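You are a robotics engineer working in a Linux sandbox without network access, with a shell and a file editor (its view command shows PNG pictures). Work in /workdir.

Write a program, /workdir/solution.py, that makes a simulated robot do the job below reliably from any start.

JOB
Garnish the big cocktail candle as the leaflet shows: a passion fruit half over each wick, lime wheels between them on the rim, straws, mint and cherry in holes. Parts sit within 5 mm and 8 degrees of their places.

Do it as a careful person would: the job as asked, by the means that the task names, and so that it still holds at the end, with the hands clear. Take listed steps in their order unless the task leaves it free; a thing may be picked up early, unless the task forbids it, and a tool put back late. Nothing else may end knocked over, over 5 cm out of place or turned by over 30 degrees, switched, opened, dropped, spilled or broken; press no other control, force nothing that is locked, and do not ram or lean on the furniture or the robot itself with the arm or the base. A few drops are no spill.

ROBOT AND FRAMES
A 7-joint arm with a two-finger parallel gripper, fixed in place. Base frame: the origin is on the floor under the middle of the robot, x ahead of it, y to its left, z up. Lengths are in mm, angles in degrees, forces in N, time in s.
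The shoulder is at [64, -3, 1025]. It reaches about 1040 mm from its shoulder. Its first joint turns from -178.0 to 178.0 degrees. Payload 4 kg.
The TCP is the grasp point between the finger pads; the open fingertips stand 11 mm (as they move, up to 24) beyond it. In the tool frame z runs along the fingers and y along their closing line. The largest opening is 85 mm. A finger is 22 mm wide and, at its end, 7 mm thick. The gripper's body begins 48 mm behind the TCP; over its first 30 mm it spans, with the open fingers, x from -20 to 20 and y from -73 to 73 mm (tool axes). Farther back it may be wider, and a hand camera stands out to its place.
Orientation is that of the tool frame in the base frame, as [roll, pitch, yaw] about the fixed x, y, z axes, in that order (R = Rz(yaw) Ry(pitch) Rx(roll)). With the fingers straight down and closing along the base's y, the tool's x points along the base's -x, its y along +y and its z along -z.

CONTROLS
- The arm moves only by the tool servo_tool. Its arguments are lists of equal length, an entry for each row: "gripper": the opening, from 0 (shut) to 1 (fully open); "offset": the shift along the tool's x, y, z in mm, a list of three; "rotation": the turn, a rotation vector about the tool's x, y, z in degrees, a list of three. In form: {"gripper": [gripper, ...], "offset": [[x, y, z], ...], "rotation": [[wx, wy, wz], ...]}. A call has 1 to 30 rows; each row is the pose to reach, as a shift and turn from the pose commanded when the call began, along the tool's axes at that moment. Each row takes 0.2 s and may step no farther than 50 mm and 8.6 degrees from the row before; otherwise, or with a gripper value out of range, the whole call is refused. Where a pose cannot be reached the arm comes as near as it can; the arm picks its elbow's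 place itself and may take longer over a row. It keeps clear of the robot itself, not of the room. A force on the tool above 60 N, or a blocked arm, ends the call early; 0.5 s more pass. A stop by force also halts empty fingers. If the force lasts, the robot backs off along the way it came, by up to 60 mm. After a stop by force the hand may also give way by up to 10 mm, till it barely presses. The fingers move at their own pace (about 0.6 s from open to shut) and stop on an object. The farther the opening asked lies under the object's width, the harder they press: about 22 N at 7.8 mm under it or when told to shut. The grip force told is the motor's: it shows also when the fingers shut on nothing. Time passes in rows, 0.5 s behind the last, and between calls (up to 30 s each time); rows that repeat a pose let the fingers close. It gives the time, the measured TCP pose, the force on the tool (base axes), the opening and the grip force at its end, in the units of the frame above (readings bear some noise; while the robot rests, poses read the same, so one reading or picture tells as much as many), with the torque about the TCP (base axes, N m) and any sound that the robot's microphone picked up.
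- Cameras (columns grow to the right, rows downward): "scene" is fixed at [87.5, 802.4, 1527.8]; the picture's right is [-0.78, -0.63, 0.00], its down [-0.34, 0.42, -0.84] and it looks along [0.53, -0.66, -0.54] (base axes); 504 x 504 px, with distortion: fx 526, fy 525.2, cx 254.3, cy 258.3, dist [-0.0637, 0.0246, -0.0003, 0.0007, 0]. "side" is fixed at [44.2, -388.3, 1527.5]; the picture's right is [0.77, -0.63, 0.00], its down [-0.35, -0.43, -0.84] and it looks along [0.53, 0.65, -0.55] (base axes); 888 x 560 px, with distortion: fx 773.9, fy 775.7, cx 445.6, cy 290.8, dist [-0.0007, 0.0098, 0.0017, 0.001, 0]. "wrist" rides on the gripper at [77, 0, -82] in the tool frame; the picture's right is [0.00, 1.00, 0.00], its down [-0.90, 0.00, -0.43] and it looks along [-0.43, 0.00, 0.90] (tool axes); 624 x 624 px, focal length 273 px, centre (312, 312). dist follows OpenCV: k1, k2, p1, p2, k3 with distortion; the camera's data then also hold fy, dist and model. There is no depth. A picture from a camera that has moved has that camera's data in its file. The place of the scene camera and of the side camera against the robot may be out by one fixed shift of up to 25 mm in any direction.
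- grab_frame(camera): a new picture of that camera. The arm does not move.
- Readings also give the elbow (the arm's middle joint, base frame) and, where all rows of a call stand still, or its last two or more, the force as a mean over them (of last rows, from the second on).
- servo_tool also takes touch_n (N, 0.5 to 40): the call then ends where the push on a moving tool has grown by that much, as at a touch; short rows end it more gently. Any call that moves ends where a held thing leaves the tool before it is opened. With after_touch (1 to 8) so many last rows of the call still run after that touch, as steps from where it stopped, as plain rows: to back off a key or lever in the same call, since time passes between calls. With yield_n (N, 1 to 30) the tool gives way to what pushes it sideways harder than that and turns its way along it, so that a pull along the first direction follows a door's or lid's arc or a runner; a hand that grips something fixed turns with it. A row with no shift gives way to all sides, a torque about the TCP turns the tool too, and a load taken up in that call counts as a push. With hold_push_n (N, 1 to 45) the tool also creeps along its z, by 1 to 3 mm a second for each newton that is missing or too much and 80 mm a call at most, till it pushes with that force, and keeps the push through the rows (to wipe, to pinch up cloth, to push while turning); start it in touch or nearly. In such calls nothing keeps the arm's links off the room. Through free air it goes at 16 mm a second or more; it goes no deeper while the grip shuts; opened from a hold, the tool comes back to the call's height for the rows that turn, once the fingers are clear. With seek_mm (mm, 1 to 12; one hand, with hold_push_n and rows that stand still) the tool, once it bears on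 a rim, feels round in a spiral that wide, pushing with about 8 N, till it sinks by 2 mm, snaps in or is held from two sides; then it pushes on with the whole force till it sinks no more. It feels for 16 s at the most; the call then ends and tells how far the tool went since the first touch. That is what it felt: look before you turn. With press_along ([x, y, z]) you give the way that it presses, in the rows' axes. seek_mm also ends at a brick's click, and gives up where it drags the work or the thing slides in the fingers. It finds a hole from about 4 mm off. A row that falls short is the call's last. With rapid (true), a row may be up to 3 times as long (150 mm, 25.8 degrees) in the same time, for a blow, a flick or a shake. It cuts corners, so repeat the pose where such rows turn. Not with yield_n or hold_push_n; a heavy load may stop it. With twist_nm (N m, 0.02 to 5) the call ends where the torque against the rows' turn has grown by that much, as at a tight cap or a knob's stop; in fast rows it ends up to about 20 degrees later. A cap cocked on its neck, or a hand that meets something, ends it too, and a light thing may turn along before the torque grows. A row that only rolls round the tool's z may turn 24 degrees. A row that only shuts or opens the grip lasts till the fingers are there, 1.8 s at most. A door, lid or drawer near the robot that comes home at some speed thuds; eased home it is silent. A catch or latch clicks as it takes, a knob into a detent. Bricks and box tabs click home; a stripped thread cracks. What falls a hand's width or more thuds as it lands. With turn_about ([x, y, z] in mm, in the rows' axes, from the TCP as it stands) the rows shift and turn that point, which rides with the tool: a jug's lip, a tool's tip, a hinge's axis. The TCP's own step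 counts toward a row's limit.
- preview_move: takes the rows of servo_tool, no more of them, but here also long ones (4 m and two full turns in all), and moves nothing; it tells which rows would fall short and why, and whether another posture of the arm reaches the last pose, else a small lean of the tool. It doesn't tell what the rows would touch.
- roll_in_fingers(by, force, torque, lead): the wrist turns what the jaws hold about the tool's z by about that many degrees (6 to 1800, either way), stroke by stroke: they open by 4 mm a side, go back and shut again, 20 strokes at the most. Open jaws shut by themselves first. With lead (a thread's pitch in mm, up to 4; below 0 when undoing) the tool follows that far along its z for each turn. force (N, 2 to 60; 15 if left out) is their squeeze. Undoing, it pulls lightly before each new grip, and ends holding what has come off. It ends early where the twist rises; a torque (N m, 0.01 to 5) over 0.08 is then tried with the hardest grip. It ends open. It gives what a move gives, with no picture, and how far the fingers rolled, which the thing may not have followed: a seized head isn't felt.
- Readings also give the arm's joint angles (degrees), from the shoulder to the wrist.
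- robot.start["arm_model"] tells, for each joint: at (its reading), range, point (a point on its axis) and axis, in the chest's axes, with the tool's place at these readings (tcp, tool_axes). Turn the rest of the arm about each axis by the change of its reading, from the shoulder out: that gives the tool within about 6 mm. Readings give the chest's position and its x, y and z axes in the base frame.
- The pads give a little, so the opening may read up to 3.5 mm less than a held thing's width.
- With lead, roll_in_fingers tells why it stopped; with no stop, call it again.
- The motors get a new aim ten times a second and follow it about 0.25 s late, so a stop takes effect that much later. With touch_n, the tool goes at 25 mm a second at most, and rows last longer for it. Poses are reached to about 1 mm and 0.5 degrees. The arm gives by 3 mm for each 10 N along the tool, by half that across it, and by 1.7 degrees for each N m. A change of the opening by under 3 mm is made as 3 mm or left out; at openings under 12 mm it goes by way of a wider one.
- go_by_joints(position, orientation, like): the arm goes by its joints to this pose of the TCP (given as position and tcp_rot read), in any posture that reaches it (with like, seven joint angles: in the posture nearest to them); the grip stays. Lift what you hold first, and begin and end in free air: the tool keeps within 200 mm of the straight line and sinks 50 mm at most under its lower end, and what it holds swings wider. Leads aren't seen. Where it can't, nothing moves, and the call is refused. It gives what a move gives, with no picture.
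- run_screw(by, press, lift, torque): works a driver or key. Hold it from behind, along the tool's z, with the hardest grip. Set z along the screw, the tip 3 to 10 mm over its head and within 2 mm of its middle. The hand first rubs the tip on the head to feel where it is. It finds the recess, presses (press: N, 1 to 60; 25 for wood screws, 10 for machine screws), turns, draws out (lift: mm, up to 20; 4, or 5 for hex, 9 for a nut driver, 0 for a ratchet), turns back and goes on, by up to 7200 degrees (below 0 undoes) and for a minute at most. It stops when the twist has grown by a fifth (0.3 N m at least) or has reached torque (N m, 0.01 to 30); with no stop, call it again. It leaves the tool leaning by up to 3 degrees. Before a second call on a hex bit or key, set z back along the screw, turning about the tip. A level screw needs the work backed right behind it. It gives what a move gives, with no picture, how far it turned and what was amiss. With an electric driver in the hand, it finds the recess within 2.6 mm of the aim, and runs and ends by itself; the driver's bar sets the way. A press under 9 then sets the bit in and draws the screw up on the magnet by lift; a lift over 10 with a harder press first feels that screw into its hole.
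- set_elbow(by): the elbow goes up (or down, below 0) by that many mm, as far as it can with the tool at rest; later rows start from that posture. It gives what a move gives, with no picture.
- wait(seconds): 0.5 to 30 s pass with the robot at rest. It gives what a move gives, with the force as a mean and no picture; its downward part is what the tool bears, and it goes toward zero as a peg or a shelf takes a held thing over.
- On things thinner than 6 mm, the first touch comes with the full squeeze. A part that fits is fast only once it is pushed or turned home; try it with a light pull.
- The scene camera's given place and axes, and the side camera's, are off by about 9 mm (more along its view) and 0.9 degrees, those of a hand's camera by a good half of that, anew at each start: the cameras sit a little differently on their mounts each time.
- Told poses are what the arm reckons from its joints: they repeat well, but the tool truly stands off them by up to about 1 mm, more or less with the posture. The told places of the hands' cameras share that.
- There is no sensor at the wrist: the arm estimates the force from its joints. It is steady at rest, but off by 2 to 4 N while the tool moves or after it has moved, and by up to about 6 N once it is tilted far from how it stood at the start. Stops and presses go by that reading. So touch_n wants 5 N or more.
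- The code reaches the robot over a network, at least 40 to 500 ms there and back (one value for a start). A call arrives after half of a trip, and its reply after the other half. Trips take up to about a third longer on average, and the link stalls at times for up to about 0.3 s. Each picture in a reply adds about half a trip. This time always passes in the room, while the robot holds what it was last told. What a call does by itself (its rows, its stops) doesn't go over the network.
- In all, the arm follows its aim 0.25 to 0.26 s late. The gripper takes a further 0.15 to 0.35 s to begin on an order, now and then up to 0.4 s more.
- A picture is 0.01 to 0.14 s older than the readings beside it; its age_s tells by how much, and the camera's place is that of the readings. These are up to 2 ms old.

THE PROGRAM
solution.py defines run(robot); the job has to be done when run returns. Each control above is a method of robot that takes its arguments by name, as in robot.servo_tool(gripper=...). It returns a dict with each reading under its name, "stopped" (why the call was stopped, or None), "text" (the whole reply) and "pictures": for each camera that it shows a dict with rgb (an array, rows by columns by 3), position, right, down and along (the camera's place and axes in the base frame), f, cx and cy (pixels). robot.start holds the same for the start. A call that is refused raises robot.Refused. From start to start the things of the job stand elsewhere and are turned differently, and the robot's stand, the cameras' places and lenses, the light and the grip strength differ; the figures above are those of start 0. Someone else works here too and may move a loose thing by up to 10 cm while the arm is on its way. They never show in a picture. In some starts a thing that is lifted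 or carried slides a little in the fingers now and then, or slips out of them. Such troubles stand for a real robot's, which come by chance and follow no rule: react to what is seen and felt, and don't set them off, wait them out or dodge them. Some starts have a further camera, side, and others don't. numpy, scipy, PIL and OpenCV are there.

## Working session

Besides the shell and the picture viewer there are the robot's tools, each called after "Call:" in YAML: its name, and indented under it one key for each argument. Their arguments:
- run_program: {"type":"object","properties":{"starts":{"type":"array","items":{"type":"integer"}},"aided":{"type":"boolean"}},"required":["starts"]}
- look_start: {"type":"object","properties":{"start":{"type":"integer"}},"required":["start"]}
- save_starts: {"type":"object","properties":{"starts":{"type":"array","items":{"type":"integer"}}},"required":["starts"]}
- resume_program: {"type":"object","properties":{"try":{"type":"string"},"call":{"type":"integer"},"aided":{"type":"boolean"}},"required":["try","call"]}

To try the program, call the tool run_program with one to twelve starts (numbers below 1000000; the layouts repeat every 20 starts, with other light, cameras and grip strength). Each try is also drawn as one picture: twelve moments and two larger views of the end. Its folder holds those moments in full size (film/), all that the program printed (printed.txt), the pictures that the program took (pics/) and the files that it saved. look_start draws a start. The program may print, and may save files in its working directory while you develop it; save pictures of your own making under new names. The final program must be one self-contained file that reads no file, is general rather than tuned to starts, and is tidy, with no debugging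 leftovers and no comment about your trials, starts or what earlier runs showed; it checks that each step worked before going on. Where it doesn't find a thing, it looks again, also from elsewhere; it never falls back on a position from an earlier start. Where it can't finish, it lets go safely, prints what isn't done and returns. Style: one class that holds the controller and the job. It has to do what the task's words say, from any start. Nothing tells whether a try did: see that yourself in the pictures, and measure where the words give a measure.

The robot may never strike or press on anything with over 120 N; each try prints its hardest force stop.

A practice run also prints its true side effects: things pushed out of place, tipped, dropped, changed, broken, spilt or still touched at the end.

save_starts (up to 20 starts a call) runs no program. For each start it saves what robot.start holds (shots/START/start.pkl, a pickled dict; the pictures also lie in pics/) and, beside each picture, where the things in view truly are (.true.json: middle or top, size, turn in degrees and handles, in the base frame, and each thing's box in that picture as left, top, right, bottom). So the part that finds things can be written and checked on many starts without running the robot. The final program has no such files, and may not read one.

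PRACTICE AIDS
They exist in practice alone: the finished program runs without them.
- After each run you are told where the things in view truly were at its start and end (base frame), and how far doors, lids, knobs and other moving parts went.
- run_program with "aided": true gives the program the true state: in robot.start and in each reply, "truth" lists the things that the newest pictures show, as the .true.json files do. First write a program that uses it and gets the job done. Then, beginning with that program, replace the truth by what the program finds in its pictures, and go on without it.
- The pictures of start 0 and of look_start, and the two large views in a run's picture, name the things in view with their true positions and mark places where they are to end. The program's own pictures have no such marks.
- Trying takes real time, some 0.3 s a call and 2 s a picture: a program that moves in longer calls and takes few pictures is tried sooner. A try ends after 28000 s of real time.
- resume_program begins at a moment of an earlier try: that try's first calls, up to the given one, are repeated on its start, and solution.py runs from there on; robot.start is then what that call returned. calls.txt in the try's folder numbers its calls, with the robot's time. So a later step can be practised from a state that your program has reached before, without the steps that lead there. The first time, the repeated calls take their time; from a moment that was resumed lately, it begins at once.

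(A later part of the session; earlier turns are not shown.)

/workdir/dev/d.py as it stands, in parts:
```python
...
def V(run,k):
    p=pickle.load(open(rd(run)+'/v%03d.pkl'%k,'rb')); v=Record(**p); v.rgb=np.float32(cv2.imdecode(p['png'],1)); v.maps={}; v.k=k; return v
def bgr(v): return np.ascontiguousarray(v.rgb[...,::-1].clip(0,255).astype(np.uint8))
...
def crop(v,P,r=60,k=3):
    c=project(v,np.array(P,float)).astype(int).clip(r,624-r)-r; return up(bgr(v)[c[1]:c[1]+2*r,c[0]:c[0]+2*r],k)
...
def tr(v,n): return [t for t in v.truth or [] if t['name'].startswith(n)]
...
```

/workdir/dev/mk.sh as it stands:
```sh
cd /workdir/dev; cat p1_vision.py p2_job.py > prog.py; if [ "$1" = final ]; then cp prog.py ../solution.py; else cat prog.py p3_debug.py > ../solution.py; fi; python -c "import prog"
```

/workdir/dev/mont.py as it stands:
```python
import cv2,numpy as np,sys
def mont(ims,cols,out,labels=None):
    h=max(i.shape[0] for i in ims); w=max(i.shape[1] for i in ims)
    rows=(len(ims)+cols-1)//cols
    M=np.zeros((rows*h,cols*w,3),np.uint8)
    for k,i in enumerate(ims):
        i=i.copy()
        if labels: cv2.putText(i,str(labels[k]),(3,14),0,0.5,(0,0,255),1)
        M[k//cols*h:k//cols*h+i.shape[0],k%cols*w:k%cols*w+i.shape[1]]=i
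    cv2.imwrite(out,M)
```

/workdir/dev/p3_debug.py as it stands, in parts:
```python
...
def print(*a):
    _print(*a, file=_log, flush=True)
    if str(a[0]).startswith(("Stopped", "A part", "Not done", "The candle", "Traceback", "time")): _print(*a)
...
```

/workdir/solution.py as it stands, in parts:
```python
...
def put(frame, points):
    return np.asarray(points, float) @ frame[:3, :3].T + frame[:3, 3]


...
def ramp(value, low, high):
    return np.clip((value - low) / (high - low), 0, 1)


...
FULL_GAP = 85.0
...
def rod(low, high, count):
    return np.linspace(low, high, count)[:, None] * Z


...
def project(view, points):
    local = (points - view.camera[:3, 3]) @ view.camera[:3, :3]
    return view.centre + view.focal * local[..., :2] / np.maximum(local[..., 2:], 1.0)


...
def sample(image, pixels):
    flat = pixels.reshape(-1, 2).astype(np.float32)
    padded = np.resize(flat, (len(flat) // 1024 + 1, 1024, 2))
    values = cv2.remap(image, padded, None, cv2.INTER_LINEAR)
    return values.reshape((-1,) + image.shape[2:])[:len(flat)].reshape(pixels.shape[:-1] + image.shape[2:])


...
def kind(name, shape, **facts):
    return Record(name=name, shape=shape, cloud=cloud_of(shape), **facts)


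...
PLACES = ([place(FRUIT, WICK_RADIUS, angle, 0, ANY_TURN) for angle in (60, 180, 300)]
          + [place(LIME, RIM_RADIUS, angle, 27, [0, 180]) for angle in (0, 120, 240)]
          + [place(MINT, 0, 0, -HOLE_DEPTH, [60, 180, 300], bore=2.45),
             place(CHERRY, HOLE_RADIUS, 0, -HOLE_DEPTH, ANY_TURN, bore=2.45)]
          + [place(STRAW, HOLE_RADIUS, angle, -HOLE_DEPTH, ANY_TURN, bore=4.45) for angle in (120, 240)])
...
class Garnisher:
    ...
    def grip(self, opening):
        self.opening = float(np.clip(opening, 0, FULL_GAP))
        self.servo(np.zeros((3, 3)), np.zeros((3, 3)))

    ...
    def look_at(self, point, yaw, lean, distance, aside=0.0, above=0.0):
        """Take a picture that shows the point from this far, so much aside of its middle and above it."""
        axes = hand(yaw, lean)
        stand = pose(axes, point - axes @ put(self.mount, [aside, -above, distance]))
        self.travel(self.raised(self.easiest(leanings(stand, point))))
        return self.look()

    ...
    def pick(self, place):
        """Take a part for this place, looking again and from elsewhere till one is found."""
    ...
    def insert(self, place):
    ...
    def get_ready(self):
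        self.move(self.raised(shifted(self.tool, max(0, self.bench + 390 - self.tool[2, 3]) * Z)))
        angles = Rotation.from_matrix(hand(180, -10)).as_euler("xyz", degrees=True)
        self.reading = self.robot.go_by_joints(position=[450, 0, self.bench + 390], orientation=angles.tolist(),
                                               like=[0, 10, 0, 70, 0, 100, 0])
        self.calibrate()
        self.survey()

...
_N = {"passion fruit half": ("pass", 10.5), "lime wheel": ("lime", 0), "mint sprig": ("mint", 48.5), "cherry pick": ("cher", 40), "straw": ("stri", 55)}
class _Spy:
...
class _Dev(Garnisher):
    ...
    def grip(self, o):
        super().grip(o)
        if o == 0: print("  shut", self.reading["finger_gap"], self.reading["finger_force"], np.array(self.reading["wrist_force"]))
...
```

```bash
cd /workdir/dev; cat > t15.py <<'E'
from d import *
ims=[]
for run,ks in (('011_start26',(88,89,90,91)),('011_start20',(88,89,90,91))):
    for k in ks:
        v=V(run,k); ims.append(cv2.resize(bgr(v)[:380],(374,228),interpolation=cv2.INTER_AREA))
    print([(t['name'][:5],t['centre'],t['tilt']) for t in tr(V(run,ks[1]),'stri')+tr(V(run,ks[1]),'mint')])
for run,ks,P in (('011_start26',(88,89,90,91),[473,-78,904]),('011_start20',(88,89,90,91),[585,-74,960])):
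    for k in ks: ims.append(cv2.resize(crop(V(run,k),P,62,3)[72:300],(374,228)))
mont(ims,4,'a.png')
E
python t15.py;  grep -n -A30 "examine.*mint" ../runs/011_start20/log.txt | grep -v "sits" | head -24 | cut -c1-220
```

```text
[('strip', [461.0, -25.0, 1005.0], 0), ('strip', [473.0, -78.0, 904.0], 90), ('mint ', [440.0, 8.0, 998.0], 0)]
[('strip', [585.0, -34.0, 961.0], 0), ('strip', [584.0, -114.0, 961.0], 0), ('mint ', [514.0, 176.0, 998.0], 2)]
57:examine v63 c274 t=386 mint sprig 0.91 err [ 0.9  2.7 -2.8] tilt 2.9/3 yaw 149 tilt 3
58-  shut 34.0 22.6 [ 1.1  0.8 -0.3]
59-   stop[285] t=402 stopped in row 9: the held thing left the tool; the commanded pose is now the measured one [ 508.5  -33.5 1030.5] [ 1.6  0.6 -2.2] 0.0
60-  track v65 True [0.5 0.9]
67-survey v71 2.0s mi 0.67 [508 -33] | ch 0.52 [ 503 -115] leaflet [673.8 151. ] [array([663.5, 155. ])]
68:examine v73 c306 t=433 mint sprig 0.86 err [-1.3  3.  -1.8] tilt 5.4/5 yaw 180 tilt 5
69-  shut 34.0 23.0 [ 1.1  0.4 -0.8]
70-  take True 0.88 34.0 [-20.1, 25.9, -19.4, 78.1, 4.0, 80.2, 1.9]
71-  held v75 0.81 err [-0.7 -2.7  0.1] tilt 1.2/1 moved [ 0.3  0.1 -1.6] [-0.4 -1.   0.3] z 66.4 yaw 233 lean 1 gap 34.0
72-  track v75 True [-1.  -0.4]
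73-  held v76 0.73 err [-0.9 -1.9  0.7] tilt 0.7/1 moved [ 0.3  0.1 -0.3] [0.4 0.1 0.7] z 15.9 yaw 235 lean 1 gap 34.0
74-  held v77 0.67 err [-0.6 -1.8  0.3] tilt 0.3/1 moved [ 0.1 -0.1 -0. ] [-0.4  0.3 -1. ] z 5.3 yaw 235 lean 0 gap 34.0
75-  held v78 0.61 err [ 0.4 -1.5 -0.6] tilt 0.6/1 moved [ 0.6  0.1 -0.7] [-0.5  0.4 -0.3] z -26.8 yaw 234 lean 1 gap 34.0
76-  track v78 True [ 0.4 -0.6]
78-examine v81 c346 t=489 cherry pick 0.97 err [ 0.2  0.  -1.6] tilt 2.6/3 yaw 195 tilt 3
79-  shut 19.9 23.0 [ 1.4  0.7 -0.5]
80-  take True 0.96 19.9 [-31.1, 22.6, -21.0, 85.4, 5.8, 72.4, 24.8]
81-  held v83 0.80 err [-2.   0.4  1.3] tilt 3.7/3 moved [-1.2  0.7  0.1] [ 3.6 -0.7  0.3] z 82.9 yaw 189 lean 0 gap 19.9
82-  track v83 True [-0.3  1.7]
83-  held v84 0.83 err [-2.   0.6  3.1] tilt 0.6/1 moved [-0.8 -0.   1. ] [-0.1  0.5  0.4] z 15.0 yaw 189 lean 4 gap 19.9
84-  track v84 True [ 0.1 -1.1]
85-  held v85 0.80 err [-1.5  0.3  2.9] tilt 1.4/1 moved [-0.3 -0.   0.3] [0.2 1.1 0.3] z 5.2 yaw 189 lean 3 gap 19.9
86-  held v86 0.84 err [ 0.5 -0.2  2.7] tilt 0.8/3 moved [ 0.3 -0.  -0.6] [0.2 0.6 0.3] z -28.7 yaw 189 lean 4 gap 19.9
88-survey v91 1.3s  leaflet [673.4 150.2] [array([663.5, 155. ])]
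```

View /workdir/dev/a.png

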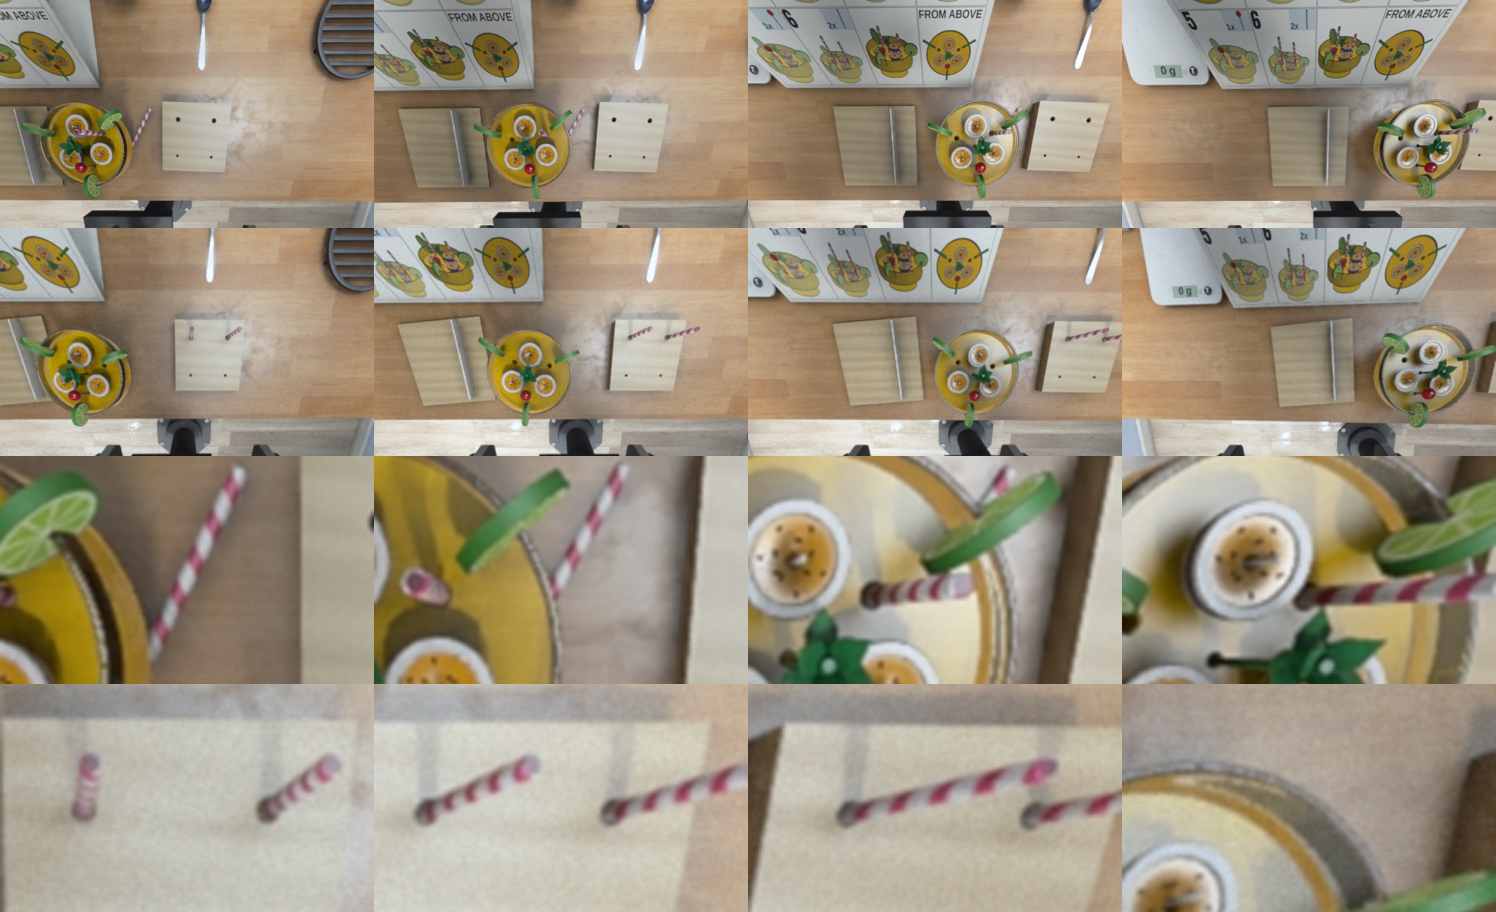

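```bash
cd /workdir/dev; cat > p4_collect.py <<'E'

class _Col(_Dev):
    due = None
    def servo(self, shifts, turns, **guard):
        if self.held and self.due is not None:
            run = np.linalg.norm(shifts, axis=1)
            if run[-1] > self.due:
                g = np.where(run > self.due, (self.held.kind.width + 25) / 85, 0.0); self.opening = self.held.kind.width + 25
                self.at = put(self.tool, shifts[np.argmax(run > self.due)]); self.held = None; self.due = None
                self.reading = self.robot.servo_tool(gripper=g.tolist(), offset=np.asarray(shifts).tolist(), rotation=np.asarray(turns).tolist())
                self.grip(self.opening); raise Slipped
            self.due -= run[-1]
        return super().servo(shifts, turns, **guard)
    def run(self):
        self.get_ready(); rng = np.random.default_rng(int(abs(self.candle[0, 3]) * 1000))
        drops = {int(rng.integers(3)), 3 + int(rng.integers(3)), 3 + int(rng.integers(3)), 6, 7, 8 + int(rng.integers(2)), int(rng.integers(3))}
        for i, place in enumerate(PLACES):
            self.due = rng.uniform(40, 330) if i in drops else None
            try:
                self.pick(place); self.insert(place)
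            except Slipped:
                self.opening = FULL_GAP; c = np.append(self.at[:2], self.bench + 40); k = self.k
                for off in ((0, -110, 0), (-60, 0, 0), (40, 20, 0), (0, 110, 0)): self.look_at(c + off, 180, -12, 270, above=65)
                print("DROP", i, place.kind.name, "v", k + 1, self.at, [(t["centre"], t["tilt"], t["yaw"]) for t in self.robot.truth if t["name"].startswith(_N[place.kind.name][0])])
            except Trouble as e:
                print("trouble", e); self.held = None; self.grip(85)
def run(robot):
    spy = _Spy(robot); d = _Col(spy)
    try: d.run()
    except Exception: print(_tb.format_exc())
    print("time", d.reading["time"], "calls", spy.n, "pictures", d.k)
E
sh mk.sh; cat p4_collect.py >> ../solution.py; cat > t16.py <<'E'
from d import *
ims=[]
for r in ('011_start20','011_start19','011_start26','011_start28'):
    v=V(r,10); t=tr(v,'stri')[0]['centre']; R,G,B=cv2.split(cv2.GaussianBlur(v.rgb,(0,0),0.7)+6)
    m=(R-3*G+2*B)/R; m2=(R-2*G+B)/R
    print(r,np.round(sample(m,project(v,np.array(t)+rod(-20,50,24))),2)); print('   ',np.round(sample(m2,project(v,np.array(t)+rod(-20,50,24))),2))
    ims+= [bgr(v)[100:380,150:624]]+[cv2.cvtColor((ramp(x,a,b)*255).astype(np.uint8),cv2.COLOR_GRAY2BGR)[100:380,150:624] for x,a,b in ((m,-0.15,0.25),(m2,-0.05,0.25))]
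mont(ims,3,'a.png')
E
python t16.py
```

```text
011_start20 [0.13 0.26 0.31 0.23 0.11 0.03 0.06 0.21 0.37 0.34 0.18 0.05 0.05 0.21 0.46 0.48 0.25 0.07 0.03 0.14 0.42 0.59 0.45 0.26]
    [0.14 0.25 0.3  0.23 0.13 0.06 0.09 0.21 0.34 0.31 0.17 0.07 0.07 0.19 0.4  0.42 0.23 0.09 0.05 0.15 0.37 0.5  0.38 0.22]
011_start19 [0.12 0.14 0.16 0.16 0.14 0.12 0.13 0.19 0.24 0.25 0.2  0.15 0.13 0.18 0.24 0.26 0.22 0.14 0.11 0.18 0.32 0.41 0.39 0.3 ]
    [0.15 0.17 0.18 0.18 0.16 0.15 0.16 0.2  0.24 0.25 0.22 0.17 0.16 0.19 0.25 0.27 0.23 0.16 0.14 0.19 0.29 0.36 0.34 0.26]
011_start26 [0.17 0.25 0.29 0.21 0.14 0.12 0.18 0.3  0.38 0.31 0.19 0.12 0.16 0.29 0.41 0.37 0.21 0.09 0.1  0.25 0.45 0.45 0.31 0.2 ]
    [0.2  0.26 0.29 0.22 0.15 0.14 0.18 0.28 0.34 0.29 0.18 0.13 0.16 0.27 0.37 0.34 0.21 0.11 0.12 0.24 0.39 0.39 0.26 0.17]
011_start28 [0.04 0.03 0.07 0.14 0.18 0.16 0.1  0.07 0.11 0.2  0.29 0.27 0.15 0.06 0.07 0.18 0.31 0.31 0.15 0.02 0.02 0.17 0.31 0.28]
    [0.12 0.11 0.14 0.2  0.23 0.21 0.15 0.11 0.14 0.21 0.29 0.28 0.18 0.11 0.12 0.21 0.33 0.35 0.22 0.11 0.1  0.22 0.32 0.26]
```

View /workdir/dev/a.png

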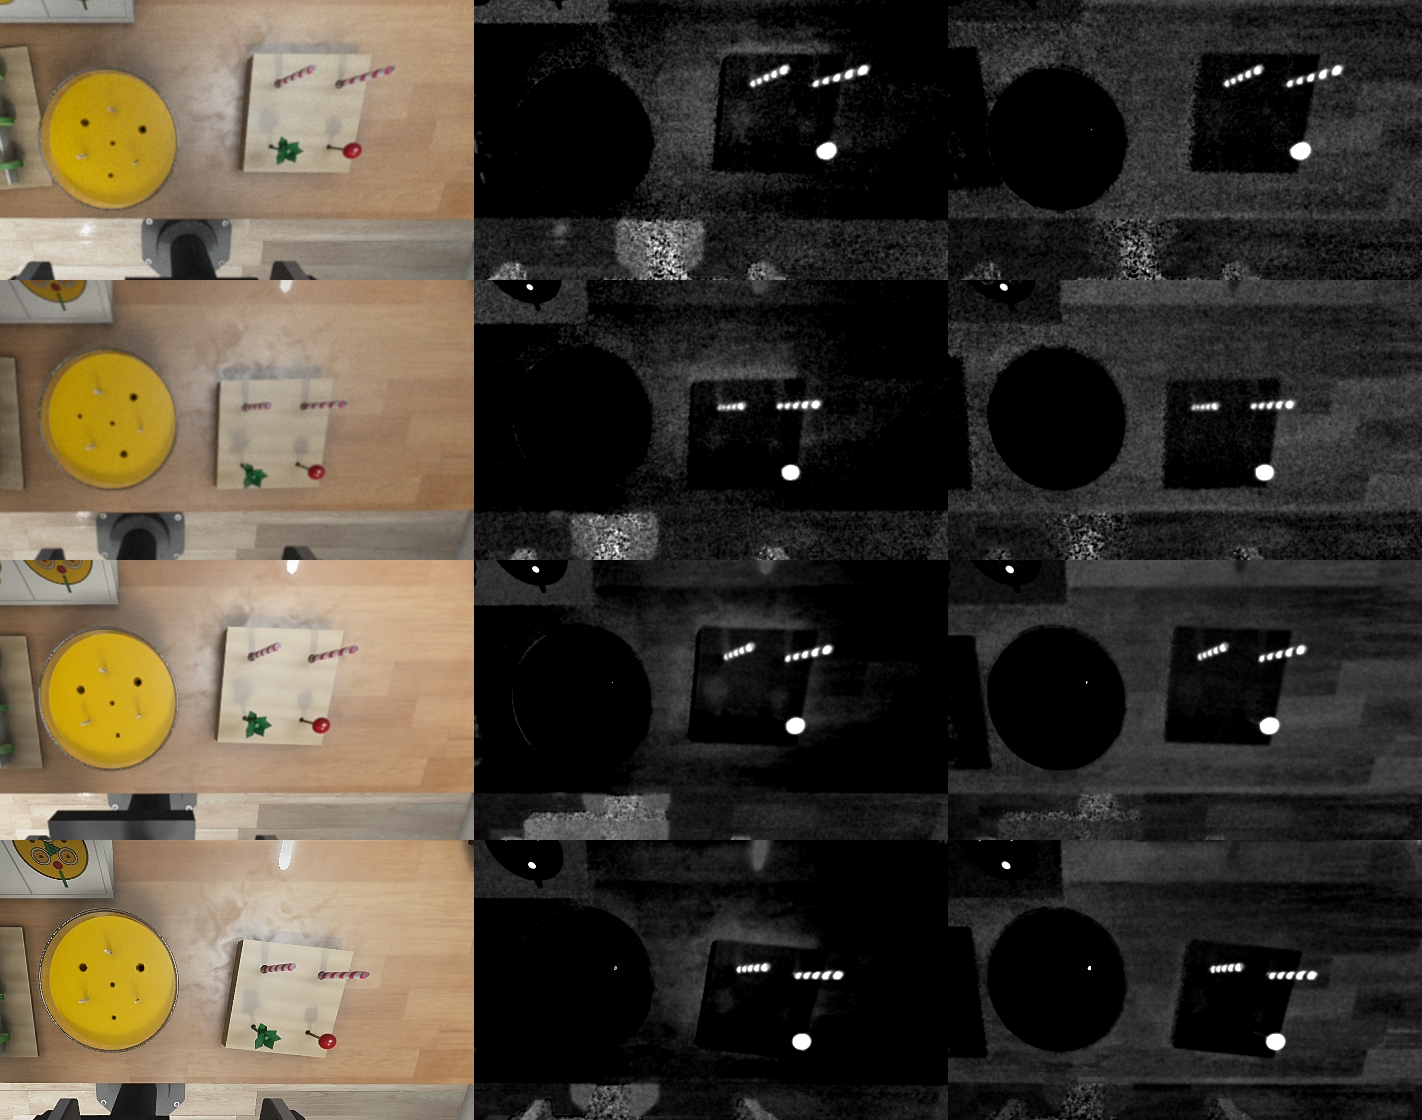

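Call:
run_program:
  starts: [20,26,31,32,33,34]
  aided: true

```text
start 20: the program ran to its end; ended at 469 s after 337 calls; force stops 0; side effects: none; picture: runs/012_start20/film.png
truly, at the start (base frame, mm): big cocktail candle middle [511.0, 178.0, 956.0], turned -96.0 degrees; passion fruit half middle [464.0, 427.0, 919.0], turned -85.0 degrees; passion fruit half middle [530.0, 432.0, 919.0], turned -85.0 degrees; passion fruit half middle [595.0, 437.0, 919.0], turned -85.0 degrees; lime wheel middle [479.0, 338.0, 937.0], turned -85.0 degrees; lime wheel middle [537.0, 342.0, 937.0], turned -85.0 degrees; lime wheel middle [594.0, 347.0, 937.0], turned -85.0 degrees; striped wax straw middle [585.0, -34.0, 961.0], turned -90.0 degrees; striped wax straw middle [584.0, -114.0, 961.0], turned -90.0 degrees; cherry pick middle [503.0, -115.0, 946.0], turned -90.0 degrees; mint sprig middle [503.0, -34.0, 955.0], turned -91.0 degrees; pick board middle [545.0, -74.0, 915.0], turned -90.0 degrees
truly, at the end (base frame, mm): big cocktail candle middle [511.0, 178.0, 956.0], turned -96.0 degrees; passion fruit half middle [422.0, 399.0, 915.0], turned 176.0 degrees; passion fruit half middle [547.0, 175.0, 989.0], turned -81.0 degrees; passion fruit half middle [557.0, 364.0, 925.0], turned -99.0 degrees; lime wheel middle [541.0, 107.0, 1005.0], turned 112.0 degrees; lime wheel middle [557.0, 241.0, 1005.0], turned -128.0 degrees; lime wheel middle [497.0, 152.0, 981.0], turned 107.0 degrees; striped wax straw middle [592.0, 125.0, 904.0], turned -24.0 degrees; striped wax straw middle [527.0, 141.0, 1005.0], turned -54.0 degrees; cherry pick middle [440.0, 48.0, 907.0], turned -115.0 degrees; mint sprig middle [488.0, 133.0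, 999.0], turned 69.0 degrees; pick board middle [544.0, -74.0, 915.0], turned -90.0 degrees; fruit board middle [533.0, 387.0, 917.0], turned -85.0 degrees; garnish leaflet middle [760.0, 365.0, 1033.0], turned -90.0 degrees; steel pouring jug middle [859.0, 84.0, 978.0], turned 38.0 degrees; waxy teaspoon middle [771.0, -75.0, 907.0], turned -1.0 degrees
truly, parts that move: kitchen scale tare button slides from 0 (shut) to 2 (open) mm: -0 at the start, -0 to -0 on the way, -0 at the end
time 469.0 calls 337 pictures 84

start 26: the program ran to its end; ended at 464 s after 370 calls; force stops 0; side effects: none; picture: runs/012_start26/film.png
truly, at the start (base frame, mm): big cocktail candle middle [437.0, 8.0, 956.0], turned -83.0 degrees; passion fruit half middle [364.0, 275.0, 919.0], turned -90.0 degrees; passion fruit half middle [430.0, 275.0, 919.0], turned -90.0 degrees; passion fruit half middle [496.0, 275.0, 919.0], turned -90.0 degrees; lime wheel middle [372.0, 185.0, 937.0], turned -90.0 degrees; lime wheel middle [430.0, 185.0, 937.0], turned -90.0 degrees; lime wheel middle [488.0, 185.0, 937.0], turned -90.0 degrees; striped wax straw middle [494.0, -172.0, 961.0], turned -92.0 degrees; striped wax straw middle [491.0, -252.0, 961.0], turned -92.0 degrees; cherry pick middle [410.0, -251.0, 946.0], turned -92.0 degrees; mint sprig middle [412.0, -170.0, 955.0], turned -92.0 degrees; fruit board middle [430.0, 230.0, 917.0], turned -90.0 degrees; garnish leaflet middle [660.0, 215.0, 1033.0], turned -90.0 degrees; pick board middle [453.0, -211.0, 915.0], turned -92.0 degrees
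truly, at the end (base frame, mm): big cocktail candle middle [437.0, 8.0, 956.0], turned -83.0 degrees; passion fruit half middle [412.0, 83.0, 911.0], turned -41.0 degrees; passion fruit half middle [472.0, 12.0, 989.0], turned -82.0 degrees; passion fruit half middle [494.0, 275.0, 919.0], turned -84.0 degrees; lime wheel middle [371.0, 185.0, 937.0], turned -90.0 degrees; lime wheel middle [484.0, -54.0, 1005.0], turned 129.0 degrees; lime wheel middle [489.0, 186.0, 937.0], turned -88.0 degrees; striped wax straw middle [479.0, -74.0, 954.0], turned -68.0 degrees; striped wax straw middle [453.0, 45.0, 1005.0], turned -66.0 degrees; cherry pick middle [406.0, -94.0, 907.0], turned -18.0 degrees; mint sprig middle [440.0, 35.0, 989.0], turned -27.0 degrees; fruit board middle [430.0, 230.0, 917.0], turned -90.0 degrees; garnish leaflet middle [660.0, 215.0, 1033.0], turned -90.0 degrees; pick board middle [453.0, -211.0, 915.0], turned -92.0 degrees; steel pouring jug middle [759.0, -66.0, 978.0], turned 38.0 degrees; waxy teaspoon middle [671.0, -225.0, 907.0], turned -1.0 degrees
truly, parts that move: kitchen scale tare button slides from 0 (shut) to 2 (open) mm: -0 at the start, -0 to -0 on the way, -0 at the end
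time 464.0 calls 370 pictures 99

start 31: the program ran to its end; ended at 571 s after 473 calls; force stops 0; side effects: none; picture: runs/012_start31/film.png
truly, at the start (base frame, mm): big cocktail candle middle [475.0, 28.0, 956.0], turned -95.0 degrees; passion fruit half middle [414.0, 275.0, 919.0], turned -90.0 degrees; passion fruit half middle [480.0, 275.0, 919.0], turned -90.0 degrees; passion fruit half middle [546.0, 275.0, 919.0], turned -90.0 degrees; lime wheel middle [422.0, 185.0, 937.0], turned -90.0 degrees; lime wheel middle [480.0, 185.0, 937.0], turned -90.0 degrees; lime wheel middle [538.0, 185.0, 937.0], turned -90.0 degrees; striped wax straw middle [544.0, -200.0, 961.0], turned -103.0 degrees; striped wax straw middle [526.0, -278.0, 961.0], turned -103.0 degrees; cherry pick middle [446.0, -260.0, 946.0], turned -103.0 degrees; mint sprig middle [464.0, -182.0, 955.0], turned -103.0 degrees; pick board middle [496.0, -230.0, 915.0], turned -103.0 degrees
truly, at the end (base frame, mm): big cocktail candle middle [475.0, 28.0, 956.0], turned -95.0 degrees; passion fruit half middle [414.0, 276.0, 919.0], turned -91.0 degrees; passion fruit half middle [509.0, 138.0, 919.0], turned 33.0 degrees; passion fruit half middle [460.0, 60.0, 989.0], turned -144.0 degrees; lime wheel middle [508.0, -42.0, 1005.0], turned 114.0 degrees; lime wheel middle [479.0, 186.0, 937.0], turned -90.0 degrees; lime wheel middle [396.0, 34.0, 1005.0], turned -4.0 degrees; striped wax straw middle [511.0, -92.0, 904.0], turned -160.0 degrees; striped wax straw middle [525.0, -278.0, 961.0], turned -103.0 degrees; cherry pick middle [453.0, -219.0, 936.0], turned -46.0 degrees; mint sprig middle [475.0, -59.0, 948.0], turned -6.0 degrees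; pick board middle [495.0, -230.0, 915.0], turned -103.0 degrees; waxy teaspoon middle [721.0, -225.0, 907.0], turned -1.0 degrees; steel pouring jug middle [809.0, -66.0, 978.0], turned 38.0 degrees; trivet middle [715.0, -545.0, 909.0], turned -90.0 degrees
truly, parts that move: kitchen scale tare button slides from 0 (shut) to 2 (open) mm: -0 at the start, -0 to -0 on the way, -0 at the end
time 570.8 calls 473 pictures 139

start 32: the program ran to its end; ended at 481 s after 334 calls; force stops 0; side effects: cherry on the floor; mint on the floor; picture: runs/012_start32/film.png
truly, at the start (base frame, mm): big cocktail candle middle [576.0, -16.0, 956.0], turned 71.0 degrees; passion fruit half middle [514.0, 275.0, 919.0], turned -90.0 degrees; passion fruit half middle [580.0, 275.0, 919.0], turned -90.0 degrees; passion fruit half middle [646.0, 275.0, 919.0], turned -90.0 degrees; lime wheel middle [522.0, 185.0, 937.0], turned -90.0 degrees; lime wheel middle [580.0, 185.0, 937.0], turned -90.0 degrees; lime wheel middle [638.0, 185.0, 937.0], turned -90.0 degrees; striped wax straw middle [593.0, -175.0, 961.0], turned -84.0 degrees; striped wax straw middle [601.0, -254.0, 961.0], turned -84.0 degrees; cherry pick middle [520.0, -264.0, 946.0], turned -84.0 degrees; mint sprig middle [512.0, -184.0, 955.0], turned -84.0 degrees; pick board middle [557.0, -219.0, 915.0], turned -84.0 degrees
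truly, at the end (base frame, mm): big cocktail candle middle [576.0, -16.0, 956.0], turned 71.0 degrees; passion fruit half middle [603.0, 7.0, 989.0], turned 120.0 degrees; passion fruit half middle [582.0, 227.0, 919.0], turned -72.0 degrees; passion fruit half middle [652.0, 282.0, 919.0], turned -79.0 degrees; lime wheel middle [517.0, -66.0, 1005.0], turned -141.0 degrees; lime wheel middle [561.0, 60.0, 1005.0], turned 99.0 degrees; lime wheel middle [891.0, -212.0, 924.0], turned 143.0 degrees; striped wax straw middle [546.0, -42.0, 1005.0], turned -69.0 degrees; striped wax straw middle [565.0, -75.0, 904.0], turned -114.0 degrees; cherry pick middle [407.0, -220.0, 7.0], turned -15.0 degrees; mint sprig middle [237.0, -248.0, 6.0], turned 11.0 degrees; pick board middle [557.0, -219.0, 915.0], turned -84.0 degrees; fruit board middle [580.0, 230.0, 917.0], turned -90.0 degrees; waxy teaspoon middle [821.0, -225.0, 907.0], turned -1.0 degrees; garnish leaflet middle [822.0, 215.0, 1033.0], turned -90.0 degrees; steel pouring jug middle [909.0, -66.0, 978.0], turned 38.0 degrees
truly, parts that move: kitchen scale tare button slides from 0 (shut) to 2 (open) mm: -0 at the start, -0 to -0 on the way, -0 at the end
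time 480.9 calls 334 pictures 85

start 33: the program ran to its end; ended at 452 s after 344 calls; force stops 0; side effects: mint on the floor; picture: runs/012_start33/film.png
truly, at the start (base frame, mm): big cocktail candle middle [555.0, 14.0, 956.0], turned 180.0 degrees; passion fruit half middle [527.0, 298.0, 919.0], turned -94.0 degrees; passion fruit half middle [592.0, 293.0, 919.0], turned -94.0 degrees; passion fruit half middle [658.0, 288.0, 919.0], turned -94.0 degrees; lime wheel middle [528.0, 207.0, 937.0], turned -94.0 degrees; lime wheel middle [586.0, 203.0, 937.0], turned -94.0 degrees; lime wheel middle [644.0, 199.0, 937.0], turned -94.0 degrees; striped wax straw middle [623.0, -180.0, 961.0], turned -95.0 degrees; striped wax straw middle [616.0, -260.0, 961.0], turned -95.0 degrees; cherry pick middle [535.0, -254.0, 946.0], turned -95.0 degrees; mint sprig middle [542.0, -174.0, 955.0], turned -95.0 degrees; pick board middle [580.0, -216.0, 915.0], turned -95.0 degrees
truly, at the end (base frame, mm): big cocktail candle middle [555.0, 14.0, 956.0], turned 180.0 degrees; passion fruit half middle [524.0, 32.0, 989.0], turned -126.0 degrees; passion fruit half middle [566.0, 40.0, 989.0], turned -35.0 degrees; passion fruit half middle [655.0, 285.0, 919.0], turned -98.0 degrees; lime wheel middle [556.0, 92.0, 1005.0], turned -90.0 degrees; lime wheel middle [487.0, -24.0, 1005.0], turned 29.0 degrees; lime wheel middle [623.0, -26.0, 1005.0], turned 149.0 degrees; striped wax straw middle [594.0, -76.0, 954.0], turned -83.0 degrees; striped wax straw middle [520.0, -6.0, 1005.0], turned -81.0 degrees; cherry pick middle [551.0, -90.0, 907.0], turned -162.0 degrees; mint sprig middle [648.0, -240.0, 11.0], turned -65.0 degrees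; pick board middle [580.0, -217.0, 915.0], turned -95.0 degrees; fruit board middle [589.0, 248.0, 917.0], turned -94.0 degrees; garnish leaflet middle [810.0, 215.0, 1033.0], turned -90.0 degrees; steel pouring jug middle [909.0, -66.0, 978.0], turned 38.0 degrees; waxy teaspoon middle [821.0, -225.0, 907.0], turned -1.0 degrees
truly, parts that move: kitchen scale tare button slides from 0 (shut) to 2 (open) mm: -0 at the start, -0 to -0 on the way, -0 at the end
time 452.2 calls 344 pictures 82

start 34: the program ran to its end; ended at 441 s after 316 calls; force stops 0; side effects: lime on the floor; picture: runs/012_start34/film.png
truly, at the start (base frame, mm): big cocktail candle middle [568.0, 77.0, 956.0], turned -93.0 degrees; passion fruit half middle [514.0, 375.0, 919.0], turned -90.0 degrees; passion fruit half middle [580.0, 375.0, 919.0], turned -90.0 degrees; passion fruit half middle [665.0, 394.0, 919.0], turned -68.0 degrees; lime wheel middle [522.0, 285.0, 937.0], turned -90.0 degrees; lime wheel middle [580.0, 285.0, 937.0], turned -90.0 degrees; lime wheel middle [638.0, 285.0, 937.0], turned -90.0 degrees; striped wax straw middle [637.0, -101.0, 961.0], turned -95.0 degrees; striped wax straw middle [630.0, -180.0, 961.0], turned -95.0 degrees; cherry pick middle [549.0, -174.0, 946.0], turned -95.0 degrees; mint sprig middle [556.0, -94.0, 955.0], turned -95.0 degrees; fruit board middle [580.0, 330.0, 917.0], turned -90.0 degrees; pick board middle [594.0, -137.0, 915.0], turned -95.0 degrees; garnish leaflet middle [810.0, 315.0, 1033.0], turned -90.0 degrees
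truly, at the end (base frame, mm): big cocktail candle middle [568.0, 77.0, 956.0], turned -93.0 degrees; passion fruit half middle [533.0, 180.0, 911.0], turned 64.0 degrees; passion fruit half middle [594.0, 353.0, 919.0], turned 64.0 degrees; passion fruit half middle [551.0, 108.0, 989.0], turned -134.0 degrees; lime wheel middle [320.0, 397.0, 3.0], turned -97.0 degrees; lime wheel middle [610.0, 141.0, 1005.0], turned -124.0 degrees; lime wheel middle [644.0, 285.0, 938.0], turned -89.0 degrees; striped wax straw middle [589.0, 110.0, 1005.0], turned -62.0 degrees; striped wax straw middle [619.0, -19.0, 904.0], turned -140.0 degrees; cherry pick middle [548.0, -20.0, 937.0], turned 49.0 degrees; mint sprig middle [549.0, 52.0, 989.0], turned -89.0 degrees; fruit board middle [580.0, 330.0, 917.0], turned -90.0 degrees; pick board middle [594.0, -137.0, 915.0], turned -95.0 degrees; garnish leaflet middle [810.0, 315.0, 1033.0], turned -90.0 degrees; steel pouring jug middle [909.0, 34.0, 978.0], turned 38.0 degrees; waxy teaspoon middle [821.0, -125.0, 907.0], turned -1.0 degrees
truly, parts that move: kitchen scale tare button slides from 0 (shut) to 2 (open) mm: -0 at the start, -0 to -0 on the way, -0 at the end
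time 440.8 calls 316 pictures 81
```

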